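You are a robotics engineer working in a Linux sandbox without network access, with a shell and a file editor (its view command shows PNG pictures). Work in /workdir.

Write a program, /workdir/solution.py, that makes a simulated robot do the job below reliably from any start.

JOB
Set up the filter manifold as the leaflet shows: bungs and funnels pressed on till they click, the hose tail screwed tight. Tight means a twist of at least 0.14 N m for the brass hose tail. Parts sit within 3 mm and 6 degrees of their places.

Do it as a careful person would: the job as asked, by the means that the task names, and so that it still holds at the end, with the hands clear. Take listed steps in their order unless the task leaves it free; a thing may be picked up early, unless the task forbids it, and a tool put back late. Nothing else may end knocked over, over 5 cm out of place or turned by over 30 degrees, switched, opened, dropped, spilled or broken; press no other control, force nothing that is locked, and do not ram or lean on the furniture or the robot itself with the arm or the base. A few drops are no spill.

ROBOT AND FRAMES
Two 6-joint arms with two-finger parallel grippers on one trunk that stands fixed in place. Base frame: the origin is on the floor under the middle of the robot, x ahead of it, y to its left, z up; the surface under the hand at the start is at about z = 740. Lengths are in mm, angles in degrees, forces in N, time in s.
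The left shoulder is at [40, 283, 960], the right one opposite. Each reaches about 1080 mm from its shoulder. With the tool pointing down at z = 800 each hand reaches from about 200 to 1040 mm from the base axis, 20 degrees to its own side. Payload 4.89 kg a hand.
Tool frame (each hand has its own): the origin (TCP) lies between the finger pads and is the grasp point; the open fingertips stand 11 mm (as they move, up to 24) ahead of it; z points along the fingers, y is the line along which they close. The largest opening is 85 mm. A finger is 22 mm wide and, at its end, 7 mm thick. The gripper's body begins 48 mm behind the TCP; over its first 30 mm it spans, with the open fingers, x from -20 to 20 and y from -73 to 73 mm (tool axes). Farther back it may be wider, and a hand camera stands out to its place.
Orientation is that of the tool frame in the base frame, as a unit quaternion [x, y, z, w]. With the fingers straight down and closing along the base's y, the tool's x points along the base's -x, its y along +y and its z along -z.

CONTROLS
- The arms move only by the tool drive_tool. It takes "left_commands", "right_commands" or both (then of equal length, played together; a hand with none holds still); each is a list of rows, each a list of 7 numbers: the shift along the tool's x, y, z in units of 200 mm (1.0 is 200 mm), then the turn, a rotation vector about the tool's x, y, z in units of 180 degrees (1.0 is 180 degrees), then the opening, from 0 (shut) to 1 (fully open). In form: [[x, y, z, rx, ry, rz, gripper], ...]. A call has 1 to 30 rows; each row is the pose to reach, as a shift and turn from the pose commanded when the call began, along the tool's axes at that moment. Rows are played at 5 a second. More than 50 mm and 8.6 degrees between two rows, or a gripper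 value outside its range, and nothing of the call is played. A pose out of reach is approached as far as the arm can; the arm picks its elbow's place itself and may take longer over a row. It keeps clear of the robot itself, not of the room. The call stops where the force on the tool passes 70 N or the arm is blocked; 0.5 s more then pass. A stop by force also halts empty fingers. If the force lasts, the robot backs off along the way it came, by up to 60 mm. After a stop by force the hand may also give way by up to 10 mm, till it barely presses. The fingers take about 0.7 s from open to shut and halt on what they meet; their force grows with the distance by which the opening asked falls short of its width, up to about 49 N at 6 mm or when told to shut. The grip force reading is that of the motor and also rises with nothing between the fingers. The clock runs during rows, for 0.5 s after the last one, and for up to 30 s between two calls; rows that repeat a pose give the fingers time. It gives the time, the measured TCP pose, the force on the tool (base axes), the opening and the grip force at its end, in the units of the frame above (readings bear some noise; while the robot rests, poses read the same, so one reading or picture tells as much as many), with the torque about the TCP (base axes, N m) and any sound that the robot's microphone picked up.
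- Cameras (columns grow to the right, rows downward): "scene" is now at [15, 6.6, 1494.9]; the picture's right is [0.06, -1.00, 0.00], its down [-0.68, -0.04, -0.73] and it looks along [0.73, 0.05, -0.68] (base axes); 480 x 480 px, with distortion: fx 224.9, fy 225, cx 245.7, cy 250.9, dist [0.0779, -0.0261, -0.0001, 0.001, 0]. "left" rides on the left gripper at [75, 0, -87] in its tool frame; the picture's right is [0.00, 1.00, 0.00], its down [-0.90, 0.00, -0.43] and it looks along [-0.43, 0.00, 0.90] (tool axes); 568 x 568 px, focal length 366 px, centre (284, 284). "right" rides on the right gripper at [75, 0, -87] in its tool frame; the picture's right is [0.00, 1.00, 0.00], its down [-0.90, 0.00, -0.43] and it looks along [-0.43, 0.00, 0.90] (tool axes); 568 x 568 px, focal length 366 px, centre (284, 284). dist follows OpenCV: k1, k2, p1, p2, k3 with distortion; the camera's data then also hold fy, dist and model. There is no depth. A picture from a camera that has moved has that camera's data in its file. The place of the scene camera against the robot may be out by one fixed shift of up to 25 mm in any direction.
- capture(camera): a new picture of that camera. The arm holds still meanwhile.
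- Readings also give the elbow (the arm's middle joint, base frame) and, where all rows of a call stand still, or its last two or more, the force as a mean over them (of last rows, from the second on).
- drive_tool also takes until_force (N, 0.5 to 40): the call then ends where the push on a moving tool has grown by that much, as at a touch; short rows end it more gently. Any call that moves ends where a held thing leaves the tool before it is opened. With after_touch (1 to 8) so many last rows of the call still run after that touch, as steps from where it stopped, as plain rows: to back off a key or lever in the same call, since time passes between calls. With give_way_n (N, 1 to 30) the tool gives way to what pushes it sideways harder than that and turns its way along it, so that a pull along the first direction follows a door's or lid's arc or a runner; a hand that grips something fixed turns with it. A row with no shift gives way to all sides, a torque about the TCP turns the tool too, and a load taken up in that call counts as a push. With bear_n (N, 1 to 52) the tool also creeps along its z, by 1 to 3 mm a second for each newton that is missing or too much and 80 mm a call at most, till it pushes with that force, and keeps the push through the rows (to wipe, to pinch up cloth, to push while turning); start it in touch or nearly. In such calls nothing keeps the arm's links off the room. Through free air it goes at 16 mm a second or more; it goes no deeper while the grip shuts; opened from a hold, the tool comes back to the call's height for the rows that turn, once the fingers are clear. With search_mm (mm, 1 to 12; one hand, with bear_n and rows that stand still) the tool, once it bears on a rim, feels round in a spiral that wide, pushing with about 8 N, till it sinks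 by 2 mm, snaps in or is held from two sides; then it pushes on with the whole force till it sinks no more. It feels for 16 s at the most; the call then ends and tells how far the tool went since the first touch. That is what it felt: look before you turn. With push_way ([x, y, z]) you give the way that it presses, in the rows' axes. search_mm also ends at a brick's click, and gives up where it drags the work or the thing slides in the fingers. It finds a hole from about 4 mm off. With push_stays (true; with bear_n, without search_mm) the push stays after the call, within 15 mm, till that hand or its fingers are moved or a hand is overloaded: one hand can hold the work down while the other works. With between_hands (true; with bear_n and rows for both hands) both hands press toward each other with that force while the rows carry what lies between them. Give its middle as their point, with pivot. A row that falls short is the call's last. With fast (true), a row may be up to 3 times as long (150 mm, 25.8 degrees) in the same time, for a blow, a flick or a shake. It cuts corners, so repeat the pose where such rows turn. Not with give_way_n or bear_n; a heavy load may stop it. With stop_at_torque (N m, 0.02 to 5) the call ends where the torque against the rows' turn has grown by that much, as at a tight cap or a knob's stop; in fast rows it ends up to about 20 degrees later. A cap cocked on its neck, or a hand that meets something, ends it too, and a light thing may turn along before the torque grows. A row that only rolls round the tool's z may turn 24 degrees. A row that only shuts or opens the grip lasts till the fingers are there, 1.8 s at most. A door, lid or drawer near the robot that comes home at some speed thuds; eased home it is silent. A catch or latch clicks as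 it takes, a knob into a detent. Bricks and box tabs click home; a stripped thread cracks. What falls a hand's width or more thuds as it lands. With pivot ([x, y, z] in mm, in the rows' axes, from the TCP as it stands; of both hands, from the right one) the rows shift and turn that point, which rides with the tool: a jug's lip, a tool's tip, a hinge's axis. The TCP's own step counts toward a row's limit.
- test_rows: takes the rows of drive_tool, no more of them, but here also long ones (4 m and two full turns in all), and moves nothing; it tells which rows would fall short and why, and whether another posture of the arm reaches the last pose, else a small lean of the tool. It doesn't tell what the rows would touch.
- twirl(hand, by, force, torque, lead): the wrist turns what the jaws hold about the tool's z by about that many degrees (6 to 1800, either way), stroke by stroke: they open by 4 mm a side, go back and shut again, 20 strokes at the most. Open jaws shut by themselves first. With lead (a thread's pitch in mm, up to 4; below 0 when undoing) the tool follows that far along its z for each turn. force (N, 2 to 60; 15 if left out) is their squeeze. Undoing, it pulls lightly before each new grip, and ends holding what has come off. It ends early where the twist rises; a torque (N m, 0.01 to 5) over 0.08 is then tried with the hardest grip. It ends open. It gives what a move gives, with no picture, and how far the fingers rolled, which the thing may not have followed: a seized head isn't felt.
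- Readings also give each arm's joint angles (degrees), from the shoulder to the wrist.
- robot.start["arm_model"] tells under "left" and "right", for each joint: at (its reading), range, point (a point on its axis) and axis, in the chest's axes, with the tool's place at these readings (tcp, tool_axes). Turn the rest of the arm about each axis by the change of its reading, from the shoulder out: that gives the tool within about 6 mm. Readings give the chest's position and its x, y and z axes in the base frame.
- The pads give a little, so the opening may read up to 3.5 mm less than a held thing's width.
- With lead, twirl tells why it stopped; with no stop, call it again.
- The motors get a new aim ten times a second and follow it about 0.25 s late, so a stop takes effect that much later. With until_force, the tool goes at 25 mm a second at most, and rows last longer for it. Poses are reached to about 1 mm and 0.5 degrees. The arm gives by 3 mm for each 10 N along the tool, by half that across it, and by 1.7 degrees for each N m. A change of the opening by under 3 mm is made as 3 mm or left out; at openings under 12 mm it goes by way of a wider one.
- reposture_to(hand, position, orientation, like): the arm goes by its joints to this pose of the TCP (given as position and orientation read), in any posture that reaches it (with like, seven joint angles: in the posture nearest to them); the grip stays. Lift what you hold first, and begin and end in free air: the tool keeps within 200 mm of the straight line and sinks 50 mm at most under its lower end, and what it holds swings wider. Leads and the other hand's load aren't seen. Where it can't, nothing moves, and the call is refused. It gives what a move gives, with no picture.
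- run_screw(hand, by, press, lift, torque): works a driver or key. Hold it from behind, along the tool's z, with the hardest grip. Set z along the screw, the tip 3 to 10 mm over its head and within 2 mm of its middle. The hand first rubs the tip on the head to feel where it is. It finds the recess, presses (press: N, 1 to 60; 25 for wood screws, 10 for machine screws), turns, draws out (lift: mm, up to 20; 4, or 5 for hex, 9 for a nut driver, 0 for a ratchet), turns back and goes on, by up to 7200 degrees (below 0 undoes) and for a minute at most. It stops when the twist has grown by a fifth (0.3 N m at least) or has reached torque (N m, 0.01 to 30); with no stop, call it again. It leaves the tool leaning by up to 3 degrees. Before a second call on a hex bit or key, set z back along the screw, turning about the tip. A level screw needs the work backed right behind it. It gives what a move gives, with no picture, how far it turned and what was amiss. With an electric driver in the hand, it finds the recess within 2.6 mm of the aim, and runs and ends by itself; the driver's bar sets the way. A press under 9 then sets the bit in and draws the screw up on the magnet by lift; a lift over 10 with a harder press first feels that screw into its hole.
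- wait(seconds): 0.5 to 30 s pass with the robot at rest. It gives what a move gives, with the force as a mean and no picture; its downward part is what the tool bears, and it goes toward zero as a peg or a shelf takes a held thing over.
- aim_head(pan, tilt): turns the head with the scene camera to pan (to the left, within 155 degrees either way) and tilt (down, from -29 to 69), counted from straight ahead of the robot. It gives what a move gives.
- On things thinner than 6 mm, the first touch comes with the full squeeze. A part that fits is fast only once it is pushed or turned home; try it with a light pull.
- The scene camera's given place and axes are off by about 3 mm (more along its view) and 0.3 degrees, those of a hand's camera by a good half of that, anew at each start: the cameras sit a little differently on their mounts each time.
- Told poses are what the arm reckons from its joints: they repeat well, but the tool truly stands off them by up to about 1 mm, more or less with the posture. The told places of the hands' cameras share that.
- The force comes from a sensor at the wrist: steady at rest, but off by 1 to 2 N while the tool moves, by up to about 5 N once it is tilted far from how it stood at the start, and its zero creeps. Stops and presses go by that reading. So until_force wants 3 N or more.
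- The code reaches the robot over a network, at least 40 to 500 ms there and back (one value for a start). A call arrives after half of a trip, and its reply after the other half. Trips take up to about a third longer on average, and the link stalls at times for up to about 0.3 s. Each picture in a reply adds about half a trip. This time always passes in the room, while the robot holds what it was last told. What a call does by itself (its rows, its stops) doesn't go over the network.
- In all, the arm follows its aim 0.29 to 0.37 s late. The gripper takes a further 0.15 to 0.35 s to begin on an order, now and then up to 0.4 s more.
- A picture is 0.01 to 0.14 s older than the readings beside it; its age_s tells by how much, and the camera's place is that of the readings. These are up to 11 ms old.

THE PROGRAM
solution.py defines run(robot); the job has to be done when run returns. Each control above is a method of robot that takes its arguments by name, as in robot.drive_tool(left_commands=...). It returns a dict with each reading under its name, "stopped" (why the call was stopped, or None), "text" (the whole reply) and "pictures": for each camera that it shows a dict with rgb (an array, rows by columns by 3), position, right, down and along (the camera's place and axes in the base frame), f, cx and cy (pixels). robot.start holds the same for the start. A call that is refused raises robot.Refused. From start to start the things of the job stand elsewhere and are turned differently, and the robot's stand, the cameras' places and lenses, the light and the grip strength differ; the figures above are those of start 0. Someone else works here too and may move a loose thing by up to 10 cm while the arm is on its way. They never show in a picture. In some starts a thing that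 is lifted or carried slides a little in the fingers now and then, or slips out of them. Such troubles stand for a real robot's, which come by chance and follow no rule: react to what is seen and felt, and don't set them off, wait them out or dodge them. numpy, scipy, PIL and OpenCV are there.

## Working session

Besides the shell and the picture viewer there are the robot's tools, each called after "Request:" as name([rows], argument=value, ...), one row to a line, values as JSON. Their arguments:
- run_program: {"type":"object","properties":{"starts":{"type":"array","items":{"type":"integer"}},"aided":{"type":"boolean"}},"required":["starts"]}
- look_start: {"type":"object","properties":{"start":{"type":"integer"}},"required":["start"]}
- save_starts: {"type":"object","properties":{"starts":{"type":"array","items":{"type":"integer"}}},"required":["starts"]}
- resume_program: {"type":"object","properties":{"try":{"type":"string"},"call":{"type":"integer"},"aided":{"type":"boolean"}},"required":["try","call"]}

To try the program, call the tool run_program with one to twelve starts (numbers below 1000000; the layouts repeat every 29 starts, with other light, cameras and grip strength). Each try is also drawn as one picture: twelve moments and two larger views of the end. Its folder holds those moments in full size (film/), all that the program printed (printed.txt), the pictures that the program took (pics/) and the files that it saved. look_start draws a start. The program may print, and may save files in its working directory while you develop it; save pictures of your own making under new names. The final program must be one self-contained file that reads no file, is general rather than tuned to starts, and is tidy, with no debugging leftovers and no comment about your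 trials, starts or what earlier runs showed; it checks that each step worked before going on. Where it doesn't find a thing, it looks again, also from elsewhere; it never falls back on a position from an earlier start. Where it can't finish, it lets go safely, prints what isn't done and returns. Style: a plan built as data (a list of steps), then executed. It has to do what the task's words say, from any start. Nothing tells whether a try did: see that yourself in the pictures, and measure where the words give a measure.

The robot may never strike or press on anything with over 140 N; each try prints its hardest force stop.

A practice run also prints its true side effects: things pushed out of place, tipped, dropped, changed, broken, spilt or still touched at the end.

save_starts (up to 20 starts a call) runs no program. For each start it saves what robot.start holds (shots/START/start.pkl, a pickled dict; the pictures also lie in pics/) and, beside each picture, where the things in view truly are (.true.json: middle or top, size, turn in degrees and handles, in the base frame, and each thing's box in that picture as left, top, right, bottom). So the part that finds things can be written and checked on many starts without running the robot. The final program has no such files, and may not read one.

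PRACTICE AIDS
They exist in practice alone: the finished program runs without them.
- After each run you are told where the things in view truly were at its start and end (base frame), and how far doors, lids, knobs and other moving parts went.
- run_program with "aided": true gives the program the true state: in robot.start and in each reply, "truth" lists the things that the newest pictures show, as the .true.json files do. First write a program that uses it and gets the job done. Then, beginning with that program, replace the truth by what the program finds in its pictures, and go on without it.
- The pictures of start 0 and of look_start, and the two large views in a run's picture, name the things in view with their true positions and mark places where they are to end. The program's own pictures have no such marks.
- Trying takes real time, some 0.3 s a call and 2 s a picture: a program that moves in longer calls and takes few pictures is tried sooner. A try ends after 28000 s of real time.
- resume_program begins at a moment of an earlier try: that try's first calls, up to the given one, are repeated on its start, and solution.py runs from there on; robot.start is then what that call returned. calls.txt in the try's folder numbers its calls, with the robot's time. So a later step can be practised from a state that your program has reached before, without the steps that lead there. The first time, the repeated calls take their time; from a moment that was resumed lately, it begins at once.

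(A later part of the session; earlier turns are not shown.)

View /workdir/tmp/m.png

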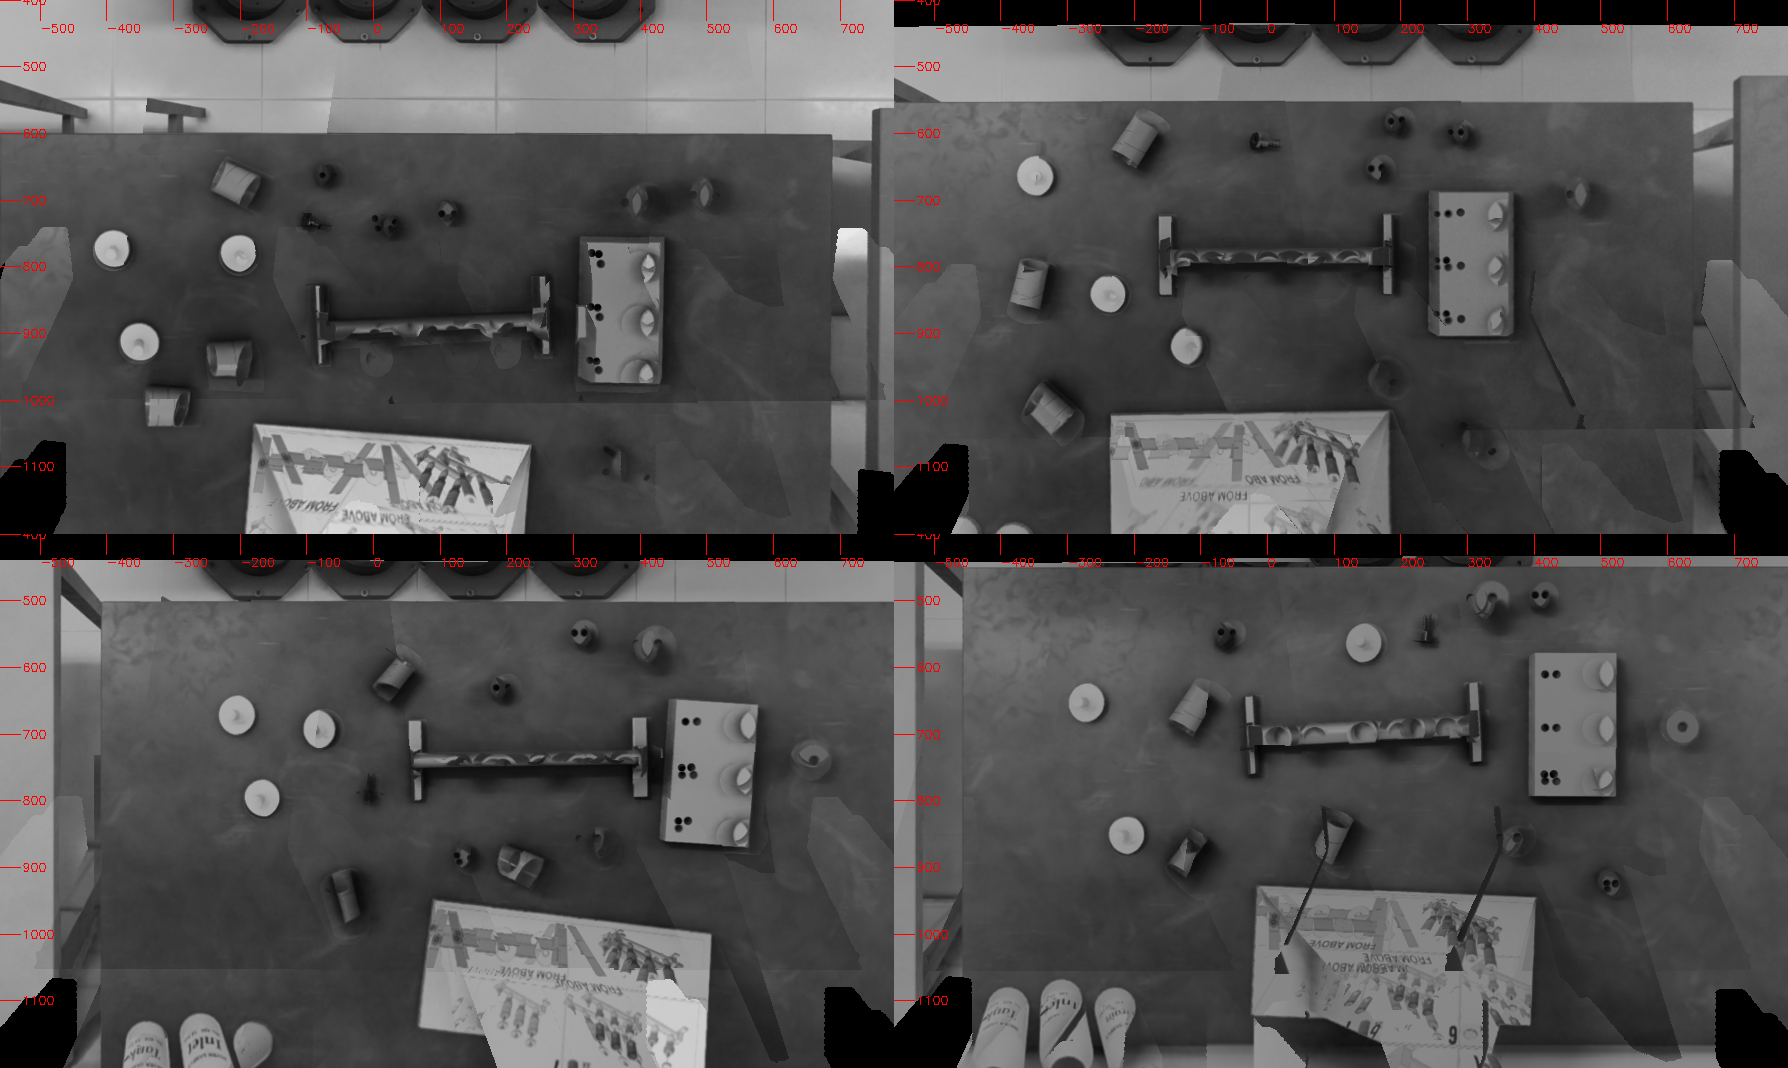

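```bash
cd /workdir && ls -la . src dev tmp runs 2>/dev/null | head -120 && cat src/a_geometry.py
```

```text
.:
total 48
drwxr-xr-x  9 agent agent 4096 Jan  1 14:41 .
drwxr-xr-x 22 root  root  4096 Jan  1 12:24 ..
drwxr-xr-x  2 agent agent 4096 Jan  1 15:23 dev
drwxr-xr-x  2 agent agent 4096 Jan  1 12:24 pics
drwxr-xr-x 28 agent agent 4096 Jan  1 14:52 runs
drwxr-xr-x 31 agent agent 4096 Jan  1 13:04 shots
-rw-r--r--  1 agent agent 8219 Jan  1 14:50 solution.py
drwxr-xr-x  2 agent agent 4096 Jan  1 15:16 src
drwxr-xr-x  3 agent agent 4096 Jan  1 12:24 start0
drwxr-xr-x  2 agent agent 4096 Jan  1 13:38 tmp

dev:
total 96
drwxr-xr-x 2 agent agent 4096 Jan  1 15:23 .
drwxr-xr-x 9 agent agent 4096 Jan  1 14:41 ..
-rw-r--r-- 1 agent agent 2299 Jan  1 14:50 collect.py
-rw-r--r-- 1 agent agent  602 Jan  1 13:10 e1.py
-rw-r--r-- 1 agent agent 2154 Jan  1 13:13 e2.py
-rw-r--r-- 1 agent agent 2439 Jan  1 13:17 e3.py
-rw-r--r-- 1 agent agent 1370 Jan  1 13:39 e4.py
-rw-r--r-- 1 agent agent 1752 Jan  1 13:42 e5.py
-rw-r--r-- 1 agent agent 2636 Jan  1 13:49 e6.py
-rw-r--r-- 1 agent agent 1752 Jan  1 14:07 e7.py
-rw-r--r-- 1 agent agent  707 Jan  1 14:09 e8.py
-rw-r--r-- 1 agent agent  600 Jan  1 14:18 e9.py
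-rw-r--r-- 1 agent agent 2375 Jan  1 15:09 lib.py
-rw-r--r-- 1 agent agent  449 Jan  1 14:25 mont.py
-rw-r--r-- 1 agent agent  564 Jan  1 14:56 t1.py
-rw-r--r-- 1 agent agent  474 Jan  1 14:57 t2.py
-rw-r--r-- 1 agent agent 1626 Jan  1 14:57 t3.py
-rw-r--r-- 1 agent agent  769 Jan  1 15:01 t4.py
-rw-r--r-- 1 agent agent 1266 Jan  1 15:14 t5.py
-rw-r--r-- 1 agent agent  372 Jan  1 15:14 t6.py
-rw-r--r-- 1 agent agent  976 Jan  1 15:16 t7.py
-rw-r--r-- 1 agent agent 1212 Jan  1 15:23 t8.py
-rw-r--r-- 1 agent agent 1227 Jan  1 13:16 view.py
-rw-r--r-- 1 agent agent 3796 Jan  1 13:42 xlib.py

runs:
total 112
drwxr-xr-x 28 agent agent 4096 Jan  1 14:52 .
drwxr-xr-x  9 agent agent 4096 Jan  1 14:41 ..
drwxr-xr-x  3 agent agent 4096 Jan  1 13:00 002_start1
drwxr-xr-x  4 agent agent 4096 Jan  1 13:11 004_start0
drwxr-xr-x  4 agent agent 4096 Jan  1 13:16 005_start0
drwxr-xr-x  4 agent agent 4096 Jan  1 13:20 006_start0
drwxr-xr-x  4 agent agent 4096 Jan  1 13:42 007_start4
drwxr-xr-x  4 agent agent 4096 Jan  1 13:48 008_start4
drwxr-xr-x  4 agent agent 4096 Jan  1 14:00 009_start4
drwxr-xr-x  4 agent agent 4096 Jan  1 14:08 010_start4
drwxr-xr-x  4 agent agent 4096 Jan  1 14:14 011_start4
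drwxr-xr-x  4 agent agent 4096 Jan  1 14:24 012_start4
drwxr-xr-x  4 agent agent 4096 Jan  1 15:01 013_start29
drwxr-xr-x  4 agent agent 4096 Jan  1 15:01 013_start30
drwxr-xr-x  4 agent agent 4096 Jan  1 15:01 013_start31
drwxr-xr-x  4 agent agent 4096 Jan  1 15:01 013_start32
drwxr-xr-x  4 agent agent 4096 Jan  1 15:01 013_start33
drwxr-xr-x  4 agent agent 4096 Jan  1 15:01 013_start34
drwxr-xr-x  4 agent agent 4096 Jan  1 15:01 014_start36
drwxr-xr-x  4 agent agent 4096 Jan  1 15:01 014_start39
drwxr-xr-x  4 agent agent 4096 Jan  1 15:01 014_start41
drwxr-xr-x  4 agent agent 4096 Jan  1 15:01 014_start42
drwxr-xr-x  4 agent agent 4096 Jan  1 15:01 014_start44
drwxr-xr-x  4 agent agent 4096 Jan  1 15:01 014_start47
drwxr-xr-x  4 agent agent 4096 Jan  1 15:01 014_start49
drwxr-xr-x  4 agent agent 4096 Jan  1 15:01 014_start50
drwxr-xr-x  4 agent agent 4096 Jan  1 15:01 014_start51
drwxr-xr-x  4 agent agent 4096 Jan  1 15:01 014_start55

src:
total 52
drwxr-xr-x 2 agent agent 4096 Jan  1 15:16 .
drwxr-xr-x 9 agent agent 4096 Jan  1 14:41 ..
-rw-r--r-- 1 agent agent 6121 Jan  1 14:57 a_geometry.py
-rw-r--r-- 1 agent agent 8829 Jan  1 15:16 b_shapes.py
-rw-r--r-- 1 agent agent 9602 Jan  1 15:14 c_vision.py
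-rw-r--r-- 1 agent agent 9895 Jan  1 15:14 d_finding.py

tmp:
total 9068
drwxr-xr-x 2 agent agent    4096 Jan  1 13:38 .
drwxr-xr-x 9 agent agent    4096 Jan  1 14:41 ..
-rw-r--r-- 1 agent agent 1357455 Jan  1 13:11 a1.png
-rw-r--r-- 1 agent agent 1394590 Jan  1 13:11 a2.png
-rw-r--r-- 1 agent agent 1384457 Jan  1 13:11 a3.png
-rw-r--r-- 1 agent agent 1501917 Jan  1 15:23 m.png
-rw-r--r-- 1 agent agent 2381163 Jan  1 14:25 m2.png
-rw-r--r-- 1 agent agent 1236483 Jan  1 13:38 m3.png
-rw-r--r-- 1 agent agent     252 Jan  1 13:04 mont.py
-rw-r--r-- 1 agent agent     721 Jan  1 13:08 stat.py
"""Sets up the filter manifold: hose tail, bungs, bases, support discs, funnels and lids.

Lengths are in mm, angles in degrees, forces in N. A tool pose is the 6-vector
(x, y, z, yaw, lean to x, lean to y); the leans are zero with the fingers straight down.
"""
from dataclasses import dataclass, field

import cv2
import numpy as np
from scipy.optimize import least_squares
from scipy.spatial.transform import Rotation

TABLE = 740.0
UP = np.array([0.0, 0.0, 1.0])


class Trouble(Exception):
    """A step did not work out and may be tried again."""


class Dropped(Trouble):
    """The carried part is no longer between the fingers."""


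# ---------------------------------------------------------------- geometry

def unit(v):
    return v / np.maximum(np.linalg.norm(v, axis=-1, keepdims=True), 1e-9)


def wrap(angle):
    return (angle + 180.0) % 360.0 - 180.0


def heading(angle):
    angle = np.radians(angle)
    return np.stack([np.cos(angle), np.sin(angle), np.zeros_like(angle)], -1)


def bearing(v):
    return np.degrees(np.arctan2(v[..., 1], v[..., 0]))


def angle_between(a, b):
    return np.degrees(np.arccos(np.clip(np.sum(a * b, -1), -1, 1)))


def turn(rotation_vector):
    return Rotation.from_rotvec(rotation_vector, degrees=True).as_matrix()


def cross_axes(axis):
    """Two unit vectors square to an axis; the first one is level."""
    first = np.cross(UP, axis) if abs(axis[2]) < 0.999 else np.cross(axis, [1.0, 0.0, 0.0])
    first = unit(first)
    return first, np.cross(axis, first)


def tool_axes(pose):
    """Rotation matrices (columns: the tool's x, y, z) of one pose or many."""
    pose = np.asarray(pose, float)
    flat = pose.reshape(-1, 6)
    ahead = heading(flat[:, 3])
    upright = np.stack([-ahead, np.cross(UP, ahead), np.broadcast_to(-UP, ahead.shape)], -1)
    return (turn(flat[:, [5, 4, 3]] * [1, -1, 0]) @ upright).reshape(pose.shape[:-1] + (3, 3))


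def pose_of(position, axes):
    flat = axes.reshape(-1, 3, 3)
    lean = unit(flat[:, :, 2] * [1, 1, 0]) * angle_between(flat[:, :, 2], -UP)[:, None]
    upright = turn(np.cross(UP, lean)) @ flat
    angles = np.c_[bearing(-upright[:, :, 0]), lean[:, :2]].reshape(axes.shape[:-2] + (3,))
    return np.concatenate([np.broadcast_to(position, angles.shape), angles], -1)


def shifted(pose, by):
    by = np.asarray(by, float)
    return pose + np.concatenate([by, np.zeros_like(by)], -1)


def backed(pose, distance):
    """The pose drawn back along its own fingers."""
    return shifted(pose, -distance * tool_axes(pose)[..., 2])


# ---------------------------------------------------------------- the arms

SIDE = {"left": 1.0, "right": -1.0}
UPPER_ARM, FOREARM, WRIST_OFFSET, WRIST_LINK, HAND_LENGTH = 425.0, 392.0, 133.5, 100.0, 242.0
CAMERA_PLACE = np.array([75.0, 0.0, -87.0])
OPEN = 85.0


def shoulder(hand):
    return np.array([60.0, 420.0 * SIDE[hand], 960.0])


def posture(hand, poses):
    """Inverse kinematics with the elbow up, for many poses at once."""
    axes = tool_axes(poses)
    x, z = axes[..., 0], axes[..., 2]
    wrist = poses[..., :3] - HAND_LENGTH * z
    out = wrist - shoulder(hand)
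    radius = np.maximum(np.hypot(out[..., 0], out[..., 1]), WRIST_OFFSET + 1)
    swing = bearing(out) + SIDE[hand] * np.degrees(np.arcsin(WRIST_OFFSET / radius))
    ahead = heading(swing)
    across = np.cross(UP, ahead)
    link = unit(np.cross(z, across))
    knuckle = wrist - WRIST_LINK * link
    run = np.sum((knuckle - shoulder(hand)) * ahead, -1)
    rise = knuckle[..., 2] - shoulder(hand)[2]
    span = np.hypot(run, rise)
    lift = np.arctan2(rise, run) + np.arccos(
        np.clip((span ** 2 + UPPER_ARM ** 2 - FOREARM ** 2) / (2 * span * UPPER_ARM), -1, 1))
    elbow = shoulder(hand) + UPPER_ARM * (ahead * np.cos(lift)[..., None] + UP * np.sin(lift)[..., None])
    roll = np.degrees(np.arctan2(np.sum(np.cross(x, -link) * z, -1), np.sum(-link * x, -1)))
    spare = np.minimum.reduce([UPPER_ARM + FOREARM - 3.0 - span, run - 230.0, 3.0 * (171.0 - np.abs(roll)),
                               200.0 * (0.85 - np.abs(np.sum(z * across, -1)))])
    return dict(spare=spare, swing=swing, roll=roll, wrist=wrist, knuckle=knuckle, elbow=elbow,
                outward=SIDE[hand] * across, axes=axes)


def fingertip(opening):
    """How far the fingertips stand ahead of the TCP."""
    return np.interp(opening, [16, 29, 41, 52, 65, 75, 85], [24.2, 23.4, 22.1, 20.3, 17.4, 14.5, 11.0])


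def hand_balls(opening):
    """The gripper as balls (x, y, z, radius) in the tool frame."""
    tip, half = fingertip(opening), opening / 2
    knee = np.array([np.interp(opening, [0, 85], [54, 66]), np.interp(opening, [0, 85], [-62, -86])])
    heel = np.array([half + 21.0, tip - 50.0])
    balls = [(81, 0, -98, 21), (58, 0, -112, 9), (-42, 0, -101, 26), (0, 0, -78, 30), (0, 0, -120, 40),
             (0, 0, -160, 40), (0, 0, -205, 40), (0, 0, -265, 46)]
    for s in (-1, 1):
        balls += [(x, s * (half + 3.7), tip - 3.5, 3.9) for x in (-7.5, 0, 7.5)]
        balls += [(x, s * (half + 7.0), tip - back, 7.0) for x in (-4.5, 4.5) for back in (13, 23, 33)]
        for share in (0.0, 0.5, 1.0):
            y, z = heel + share * (knee - heel)
            balls += [(x, s * y, z, 11.5) for x in (-8, 8)]
        balls.append((0, s * 30.0, -80, 20))
    return np.array(balls, float)


def hand_bars(opening):
    """The gripper as its camera sees it: bars (from (y, z), to (y, z), thickness, width) in the tool frame."""
    tip, half = fingertip(opening), opening / 2
    knee = (np.interp(opening, [0, 85], [56, 68]), np.interp(opening, [0, 85], [-62, -88]))
    finger = [((half + 3.8, tip - 38), (half + 3.8, tip + 0.3), 8.4, 22.6),
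              ((half + 10, tip - 40), (half + 10, tip - 6), 9, 15),
              ((half + 1, tip - 48), (half + 31, tip - 45), 17, 27),
              ((13, -81), (half + 9, tip - 43), 15, 39), (knee, (half + 25, tip - 46), 15, 24)]
    return [((-30, -70), (30, -70), 44, 26)] + [((s * a[0], a[1]), (s * b[0], b[1]), thickness, width)
                                                for s in (-1, 1) for a, b, thickness, width in finger]
```

```bash
cd /workdir && cat src/b_shapes.py
```

```text
# ---------------------------------------------------------------- shapes

@dataclass(frozen=True)
class Round:
    """A solid of revolution about its own z, which starts at its foot."""
    outline: tuple        # (height, radius) from the foot up
    rings: tuple = ()     # further circles that show as edges
    nut: float = 0.0      # hexagonal up to this height, with corners on the x axis

    @property
    def length(self):
        return self.outline[-1][0]

    @property
    def bound(self):
        return np.hypot(self.length / 2, max(r for _, r in self.outline)), np.array([0, 0, self.length / 2])

    def radius(self, height):
        heights, radii = np.array(self.outline, float).T
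        return np.interp(height, heights + 1e-4 * np.arange(len(heights)), radii)

    def holds(self, q):
        off_axis = np.hypot(q[..., 0], q[..., 1])
        if self.nut:
            off_flat = np.radians(bearing(q) % 60.0 - 30.0)
            off_axis = np.where(q[..., 2] < self.nut, off_axis * np.cos(off_flat) / np.cos(np.pi / 6), off_axis)
        return (q[..., 2] > 0.05) & (q[..., 2] < self.length - 0.05) & (off_axis < self.radius(q[..., 2]) - 0.1)

    def edges(self, eye, spacing):
        """Points and tangents of the circles and of the outline seen from the eye."""
        found = []
        for height, radius in self.outline + self.rings:
            if self.nut and height <= self.nut and radius == self.outline[0][1]:
                corners = radius * heading(np.arange(0.0, 361.0, 60.0)) + height * UP
                found += [segment(a, b, spacing) for a, b in zip(corners, corners[1:])]
                found += [segment(a, a + self.nut * UP, spacing) for a in corners[1:] if height == 0]
            else:
                out = heading(np.linspace(0, 360, max(8, int(2 * np.pi * radius / spacing)), endpoint=False))
                found.append((radius * out + height * UP, np.cross(UP, out)))
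        for (h0, r0), (h1, r1) in zip(self.outline, self.outline[1:]):
            if h1 - h0 > 2 and h1 > self.nut:
                grazing = (r0 + (r1 - r0) / (h1 - h0) * (eye[2] - h0)) / max(np.hypot(eye[0], eye[1]), 1e-3)
                if abs(grazing) < 1:
                    for out in heading(bearing(eye) + np.degrees(np.arccos(grazing)) * np.array([-1, 1])):
                        found.append(segment(r0 * out + h0 * UP, r1 * out + h1 * UP, spacing))
        return found

    def hulls(self):
        """Convex pieces that make up the solid."""
        pieces = []
        for (h0, r0), (h1, r1) in zip(self.outline, self.outline[1:]):
            if h1 > h0:
                out = heading(np.arange(0.0, 360.0, 60.0 if h1 <= self.nut else 15.0))
                pieces.append(np.vstack([r0 * out + h0 * UP, r1 * out + h1 * UP]))
        return pieces

    def distance(self, q):
        off_axis, nearest = np.hypot(q[..., 0], q[..., 1]), np.inf
        for (h0, r0), (h1, r1) in zip(self.outline, self.outline[1:]):
            if h1 > h0:
                wide = off_axis - np.interp(q[..., 2], (h0, h1), (r0, r1))
                high = np.abs(q[..., 2] - (h0 + h1) / 2) - (h1 - h0) / 2
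                nearest = np.minimum(nearest, np.hypot(np.maximum(wide, 0), np.maximum(high, 0))
                                     + np.minimum(np.maximum(wide, high), 0))
        return nearest


@dataclass(frozen=True)
class Box:
    """A box that stands on the origin of its own frame."""
    size: tuple

    @property
    def bound(self):
        return np.linalg.norm(self.size) / 2, UP * self.size[2] / 2

    def holds(self, q):
        return np.all(np.abs(q - self.bound[1]) < np.array(self.size) / 2 - 0.1, -1)

    def edges(self, eye, spacing):
        corners = self.hulls()[0]
        return [segment(corners[i], corners[i | bit], spacing) for i in range(8) for bit in (1, 2, 4) if not i & bit]

    def hulls(self):
        return [(np.array(list(np.ndindex(2, 2, 2))) - [0.5, 0.5, 0.0]) * self.size]

    def distance(self, q):
        over = np.abs(q - self.bound[1]) - np.array(self.size) / 2
        return np.linalg.norm(np.maximum(over, 0), axis=-1) + np.minimum(over.max(-1), 0)


def segment(a, b, spacing):
    count = max(1, int(np.linalg.norm(b - a) / spacing))
    share = (np.arange(count)[:, None] + 1.0) / (count + 1)
    return a + share * (b - a), np.tile(unit(b - a), (count, 1))


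@dataclass(eq=False)
class Body:
    """A shape at a place. The columns of axes are the shape's own x, y and z."""
    shape: object
    origin: np.ndarray
    axes: np.ndarray = field(default_factory=lambda: np.eye(3))

    @property
    def axis(self):
        return self.axes[:, 2]

    @property
    def middle(self):
        return self.to_world(self.shape.bound[1])

    def to_world(self, q):
        return q @ self.axes.T + self.origin

    def to_own(self, p):
        return (p - self.origin) @ self.axes

    def moved(self, shift, rotation=np.eye(3), pivot=np.zeros(3)):
        return Body(self.shape, pivot + rotation @ (self.origin - pivot) + shift, rotation @ self.axes)

    def in_tool(self, pose):
        return self.moved(-pose[:3]).moved(0.0, tool_axes(pose).T)

    def from_tool(self, pose):
        return self.moved(pose[:3], tool_axes(pose))

    def hides(self, points, eye):
        """Which of the points lie behind this body as seen from the eye."""
        reach = self.shape.bound[0]
        way = unit(eye - points)
        nearest = np.sum((self.middle - points) * way, -1)
        passing = np.linalg.norm(points + nearest[:, None] * way - self.middle, axis=-1)
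        close = np.flatnonzero((passing < reach) & (nearest > -reach))
        steps = np.maximum(nearest[close, None] - reach, 0.6) + np.linspace(0, 2 * reach, 70)
        hidden = np.zeros(len(points), bool)
        hidden[close] = self.shape.holds(self.to_own(points[close, None] + steps[..., None] * way[close, None])).any(1)
        return hidden


def hand_bodies(opening):
    bodies = []
    for start, end, thickness, width in hand_bars(opening):
        start, end = np.append(0.0, start), np.append(0.0, end)
        x, z = np.array([1.0, 0.0, 0.0]), unit(end - start)
        box = Box((width, thickness, np.linalg.norm(end - start)))
        bodies.append(Body(box, start, np.stack([x, np.cross(z, x), z], 1)))
    return bodies


# ---------------------------------------------------------------- the parts

@dataclass(frozen=True)
class Kind:
    name: str
    shape: Round
    colour: str
    rests: tuple          # elevations of its axis in which it can lie on the table
    seat: float           # height of its foot over the table when fitted


TAIL = Kind("hose tail", Round(((0, 12.7), (14, 12.7), (14, 4.8), (40, 4.8)), ((40, 2.6),), nut=14),
            "amber", (90, 0), 48)
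BUNG = Kind("bung", Round(((0, 13.5), (12, 14), (12, 18), (26, 18)), ((26, 5.8),)), "red", (90, -90, 18), 66)
BASE = Kind("filter base", Round(((0, 4.5), (24, 4.5), (24, 11.5), (31, 26), (42, 26), (42, 21), (50, 21)),
                                 ((50, 6.8),)), "blue", (90, -90, 35, 0), 68)
DISC = Kind("support disc", Round(((0, 6), (6, 6), (6, 21), (11, 21))), "white", (90, -90, 68), 112)
FUNNEL = Kind("funnel", Round(((0, 25.5), (68, 28)), ((68, 25), (0, 22), (35, 26.8), (56, 27.6))), "amber", (90, -90, 2), 110)
LID = Kind("lid", Round(((0, 24.5), (7, 24.5), (7, 28.5), (10, 28.5), (10, 8), (26, 8))), "white", (90, -52), 171)
KINDS = (TAIL, BUNG, BASE, DISC, FUNNEL, LID)

CUP = Round(((0, 12.0), (13, 18.5), (36, 18.5)), ((36, 14.4),))
CUP_PLACES, CUP_RIM = (-105.0, 0.0, 105.0), 78.0
STUD, STUD_PLACE = Round(((0, 5.0), (10, 5.0))), 185.4
TUBE, END_BLOCK, FOOT = Round(((0, 15.0), (330, 15.0))), Box((24.4, 39, 42.4)), Box((26, 120, 6))
RACK, RACK_SEAT = Box((220, 110, 25)), 31.0


def resting(shape, place, elevation, azimuth, floor=TABLE):
    """The shape at rest on the floor, its middle over the place and its axis raised by the elevation."""
    axes = turn(azimuth * UP) @ turn([0, 90.0 - elevation, 0])
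    body = Body(shape, np.zeros(3), axes)
    lowest = min(body.to_world(piece)[:, 2].min() for piece in shape.hulls())
    if shape.nut and abs(elevation) < 45:
        lowest *= np.cos(np.pi / 6)
    return body.moved(np.array([place[0] - body.middle[0], place[1] - body.middle[1], floor - lowest]))


def manifold_bodies(frame):
    """The pieces of the manifold whose middle cup stands over the frame's origin, x toward the stud."""
    def piece(shape, u, z=0.0, axes=np.eye(3)):
        return Body(shape, frame.to_world(np.array([u, 0.0, z])), frame.axes @ axes)

    return ([piece(CUP, u, CUP_RIM - CUP.length) for u in CUP_PLACES] + [piece(TUBE, -148.0, 27.3, turn([0, 90, 0]))]
            + [piece(shape, u, z) for u in (-152.0, STUD_PLACE) for shape, z in ((END_BLOCK, 4.0), (FOOT, 3.0))]
            + [piece(STUD, STUD_PLACE, 46.4)])
```

```bash
cd /workdir && cat src/c_vision.py
```

```text
# ---------------------------------------------------------------- pictures

class Picture:
    """A hand camera's picture with its geometry; mount corrects the camera's told place."""

    def __init__(self, data, pose, opening, mount):
        self.told_origin = np.asarray(data["position"], float)
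        self.told_axes = np.stack([data[name] for name in ("right", "down", "along")], 1)
        self.remount(mount)
        self.focal, self.centre = data["f"], np.array([data["cx"], data["cy"]]) - 0.5
        self.rgb = np.ascontiguousarray(data["rgb"])
        if "dist" in data:
            lens = np.array([[data["f"], 0, self.centre[0]], [0, data["fy"], self.centre[1]], [0, 0, 1]])
            plain = lens.copy()
            plain[1, 1] = data["f"]
            self.rgb = cv2.undistort(self.rgb, lens, np.asarray(data["dist"], float), None, plain)
        self.size = np.array(self.rgb.shape[1::-1])
        self.smooth = cv2.GaussianBlur(self.rgb.astype(np.float32), (0, 0), 0.7)
        self.slopes = [cv2.Sobel(self.smooth, -1, i, 1 - i, scale=1 / 8) for i in (1, 0)]
        self.pose = pose.copy()
        self.hand = [body.from_tool(pose) for body in hand_bodies(opening)]
        self.clear = ~self.cover(self.hand, 3)

    def remount(self, mount):
        self.origin = self.told_origin + self.told_axes @ mount[:3]
        self.axes = self.told_axes @ turn(mount[3:])

    def project(self, points):
        q = (points - self.origin) @ self.axes
        return self.centre + self.focal * q[..., :2] / np.maximum(q[..., 2:], 8.0)

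    def at_height(self, pixel, height):
        ray = self.axes @ np.append((np.asarray(pixel) - self.centre) / self.focal, 1.0)
        return self.origin + ray * (height - self.origin[2]) / min(ray[2], -0.05)

    def scale(self, point):
        """Pixels to the millimetre at a point."""
        return self.focal / max((point - self.origin) @ self.axes[:, 2], 8.0)

    def frames(self, pixels, border=2):
        return np.all((pixels > border) & (pixels < self.size - 1 - border), -1)

    def shows(self, points):
        """Which points lie in the picture and clear of the fingers."""
        pixels = self.project(points)
        column, row = np.moveaxis(np.clip(pixels.round(), 0, self.size - 1).astype(int), -1, 0)
        return self.frames(pixels) & self.clear[row, column]

    def cover(self, bodies, grow=0, corner=(0, 0), zoom=1.0, size=None):
        """The mask of the pixels that the bodies cover, in the picture or in a zoomed window of it."""
        mask = np.zeros(self.size[::-1] if size is None else (size, size), np.uint8)
        for body in bodies:
            for piece in body.shape.hulls():
                points = np.clip((self.project(body.to_world(piece)) - corner) * zoom, -2e4, 2e4)
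                cv2.fillConvexPoly(mask, cv2.convexHull((points * 16).astype(np.int32)), 1, shift=4)
        return grown(mask, grow) if grow else mask > 0

    def coloured(self, colour):
        """The mask of a colour, with the glare that washes it out filled in."""
        plain = self.smooth[self.clear & (np.ptp(self.smooth, axis=2) < 0.3 * self.smooth.max(2))]
        cast = plain.mean(0) / plain.mean() if len(plain) else np.ones(3)
        balanced = np.where(self.smooth.min(2, keepdims=True) > 235, self.smooth, self.smooth / cast)
        hue, saturation, value = cv2.split(cv2.cvtColor(balanced.astype(np.float32) / 255, cv2.COLOR_RGB2HSV))
        middle, spread = {"red": (2, 17), "amber": (43, 23), "blue": (218, 24)}[colour]
        tinted = (np.abs(wrap(hue - middle)) < spread) & self.clear
        strong = tinted & (saturation > 0.42) & (value > 0.12)
        near = self.scale(self.at_height(self.centre * [1, 0.6], TABLE + 25))
        pale = tinted & (saturation > 0.13) & (value > 0.75) & grown(strong, int(14 * near) + 1)
        gap = int(6 * near) + 1
        return strong | pale | (~grown(~grown(strong | pale, gap), gap) & (value > 0.85) & self.clear)


def sample(image, pixels):
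    return cv2.remap(image, pixels.astype(np.float32), None, cv2.INTER_LINEAR, borderMode=cv2.BORDER_REPLICATE)


def grown(mask, by):
    return cv2.dilate(mask.astype(np.uint8), cv2.getStructuringElement(cv2.MORPH_ELLIPSE, (2 * by + 1,) * 2)) > 0


# ---------------------------------------------------------------- fitting shapes to edges

@dataclass
class Fit:
    change: np.ndarray        # shift and rotation vector about the pivot
    pivot: np.ndarray
    support: float            # share of the visible outline that lies on edges
    count: int                # visible outline points
    weight: np.ndarray        # what the picture tells about the change (inverse covariance)

    def applied(self, body):
        return body.moved(self.change[:3], turn(self.change[3:]), self.pivot)


def freedoms(shifts=(), turns=()):
    """Columns: the ways a fit may move a body, each as long as its expected error."""
    return np.array([np.append(v, np.zeros(3)) for v in shifts] + [np.append(np.zeros(3), v) for v in turns]).T


def on_table(spread, swing=0.0):
    return freedoms(spread * np.eye(3)[:2], [swing * UP] if swing else [])


def visible_edges(picture, bodies, others):
    """Points on the bodies' edges that the picture shows, with their pixels and normals there."""
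    points, tangents = [], []
    for body in bodies:
        spacing = max(4.0 / picture.scale(body.middle), 1.3)
        for q, way in body.shape.edges(body.to_own(picture.origin), spacing):
            points.append(body.to_world(q))
            tangents.append(way @ body.axes.T)
    points, tangents = np.vstack(points), np.vstack(tangents)
    keep = np.flatnonzero(picture.frames(picture.project(points), 4))
    for body in [*bodies, *others, *picture.hand]:
        keep = keep[~body.hides(points[keep], picture.origin)]
    points, pixels = points[keep], picture.project(points[keep])
    along = unit(picture.project(points + 0.1 * tangents[keep]) - pixels)
    return points, pixels, along[:, ::-1] * [1, -1]


def edge_peaks(picture, pixels, normals, reach):
    """Offsets along the normals at which the picture has edges, and how sure each is (0 to 1)."""
    offsets = np.arange(-reach - 1.0, reach + 1.1, 0.5)
    spots = pixels[:, None] + offsets[:, None] * normals[:, None]
    gx, gy = (sample(slope, spots) for slope in picture.slopes)
    nx, ny = normals[:, 0, None, None], normals[:, 1, None, None]
    strength = np.linalg.norm(gx * nx + gy * ny, axis=-1) - 0.7 * np.linalg.norm(gx * ny - gy * nx, axis=-1)
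    strength = np.maximum(strength, 0).astype(np.float32)
    strongest = cv2.dilate(strength, np.ones((1, 13), np.uint8))[:, 1:-1]
    before, here, after = strength[:, :-2], strength[:, 1:-1], strength[:, 2:]
    peak = (here > before) & (here >= after) & (here > 0.35 * strongest)
    places = offsets[1:-1] + 0.25 * (after - before) / np.maximum(2 * here - before - after, 1e-3) * peak
    sure = peak * here ** 2 / (here ** 2 + 5.0 ** 2)
    best = np.argsort(-sure, 1)[:, :7]
    return np.take_along_axis(places, best, 1), np.take_along_axis(sure, best, 1)


def fit(picture, bodies, free, others=(), search=4.0, pivot=None):
    """Moves the bodies together, within their freedoms, until their edges lie on the picture's."""
    pivot = bodies[0].middle if pivot is None else pivot
    result = Fit(np.zeros(6), pivot, 0.0, 0, np.zeros((6, 6)))
    amounts = np.zeros(free.shape[1])
    wide = float(np.clip(search * picture.scale(pivot), 3.0, 24.0))
    for reach, widths in ((wide, (2.0, 1.5, 1.5)), (5.0, (2.0, 1.5, 1.2, 1.0)), (3.0, (1.0, 0.8, 0.7, 0.7))):
        points, pixels, normals = visible_edges(picture, [result.applied(b) for b in bodies], others)
        if len(points) < 12:
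            return Fit(np.zeros(6), pivot, 0.0, len(points), np.zeros((6, 6)))
        places, sure = edge_peaks(picture, pixels, normals, round(reach))
        push = np.stack([np.sum((picture.project(points + 0.1 * way) - pixels) * normals, 1) / 0.1
                         for way in np.eye(3)], 1)
        effect = np.c_[push, np.radians(np.cross(points - pivot - result.change[:3], push))]
        rates = effect @ free
        step = coarse_step(rates, places, sure, reach) if reach == wide else np.zeros(len(amounts))
        for width in widths:
            misses = places - (rates @ step)[:, None]
            belief = sure * np.exp(-0.5 * (misses / width) ** 2)
            total = belief.sum(1)
            trust = total / (total + 0.15) / (3 * width) ** 2
            wanted = (belief * places).sum(1) / np.maximum(total, 1e-9)
            step = np.linalg.solve(rates.T * trust @ rates + np.eye(len(step)), rates.T * trust @ wanted - amounts)
        amounts = amounts + step
        result = Fit(free @ amounts, pivot, float(belief.max(1).mean()), len(points), effect.T * trust @ effect)
    return result


def coarse_step(rates, places, sure, reach):
    """The best step of a grid over the first two freedoms, which are shifts."""
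    ticks = np.arange(-reach, reach + 0.1, 1.5)
    grid = np.stack(np.meshgrid(ticks, ticks), -1).reshape(-1, 2)
    grid = grid[np.linalg.norm(grid, axis=1) < reach + 0.1] / np.maximum(np.abs(rates[:, :2]).max(0), 1e-6)
    offsets = np.arange(-2 * reach, 2 * reach + 0.6, 0.5)
    worth = (sure[..., None] * np.exp(-0.5 * ((places[..., None] - offsets) / 1.3) ** 2)).max(1)
    cells = np.clip(np.rint(2 * (rates[:, :2] @ grid.T + 2 * reach)).astype(int), 0, len(offsets) - 1)
    scores = np.take_along_axis(worth, cells, 1).mean(0) - 0.01 * np.sum(grid ** 2, 1)
    return np.append(grid[np.argmax(scores)], np.zeros(rates.shape[1] - 2))
```

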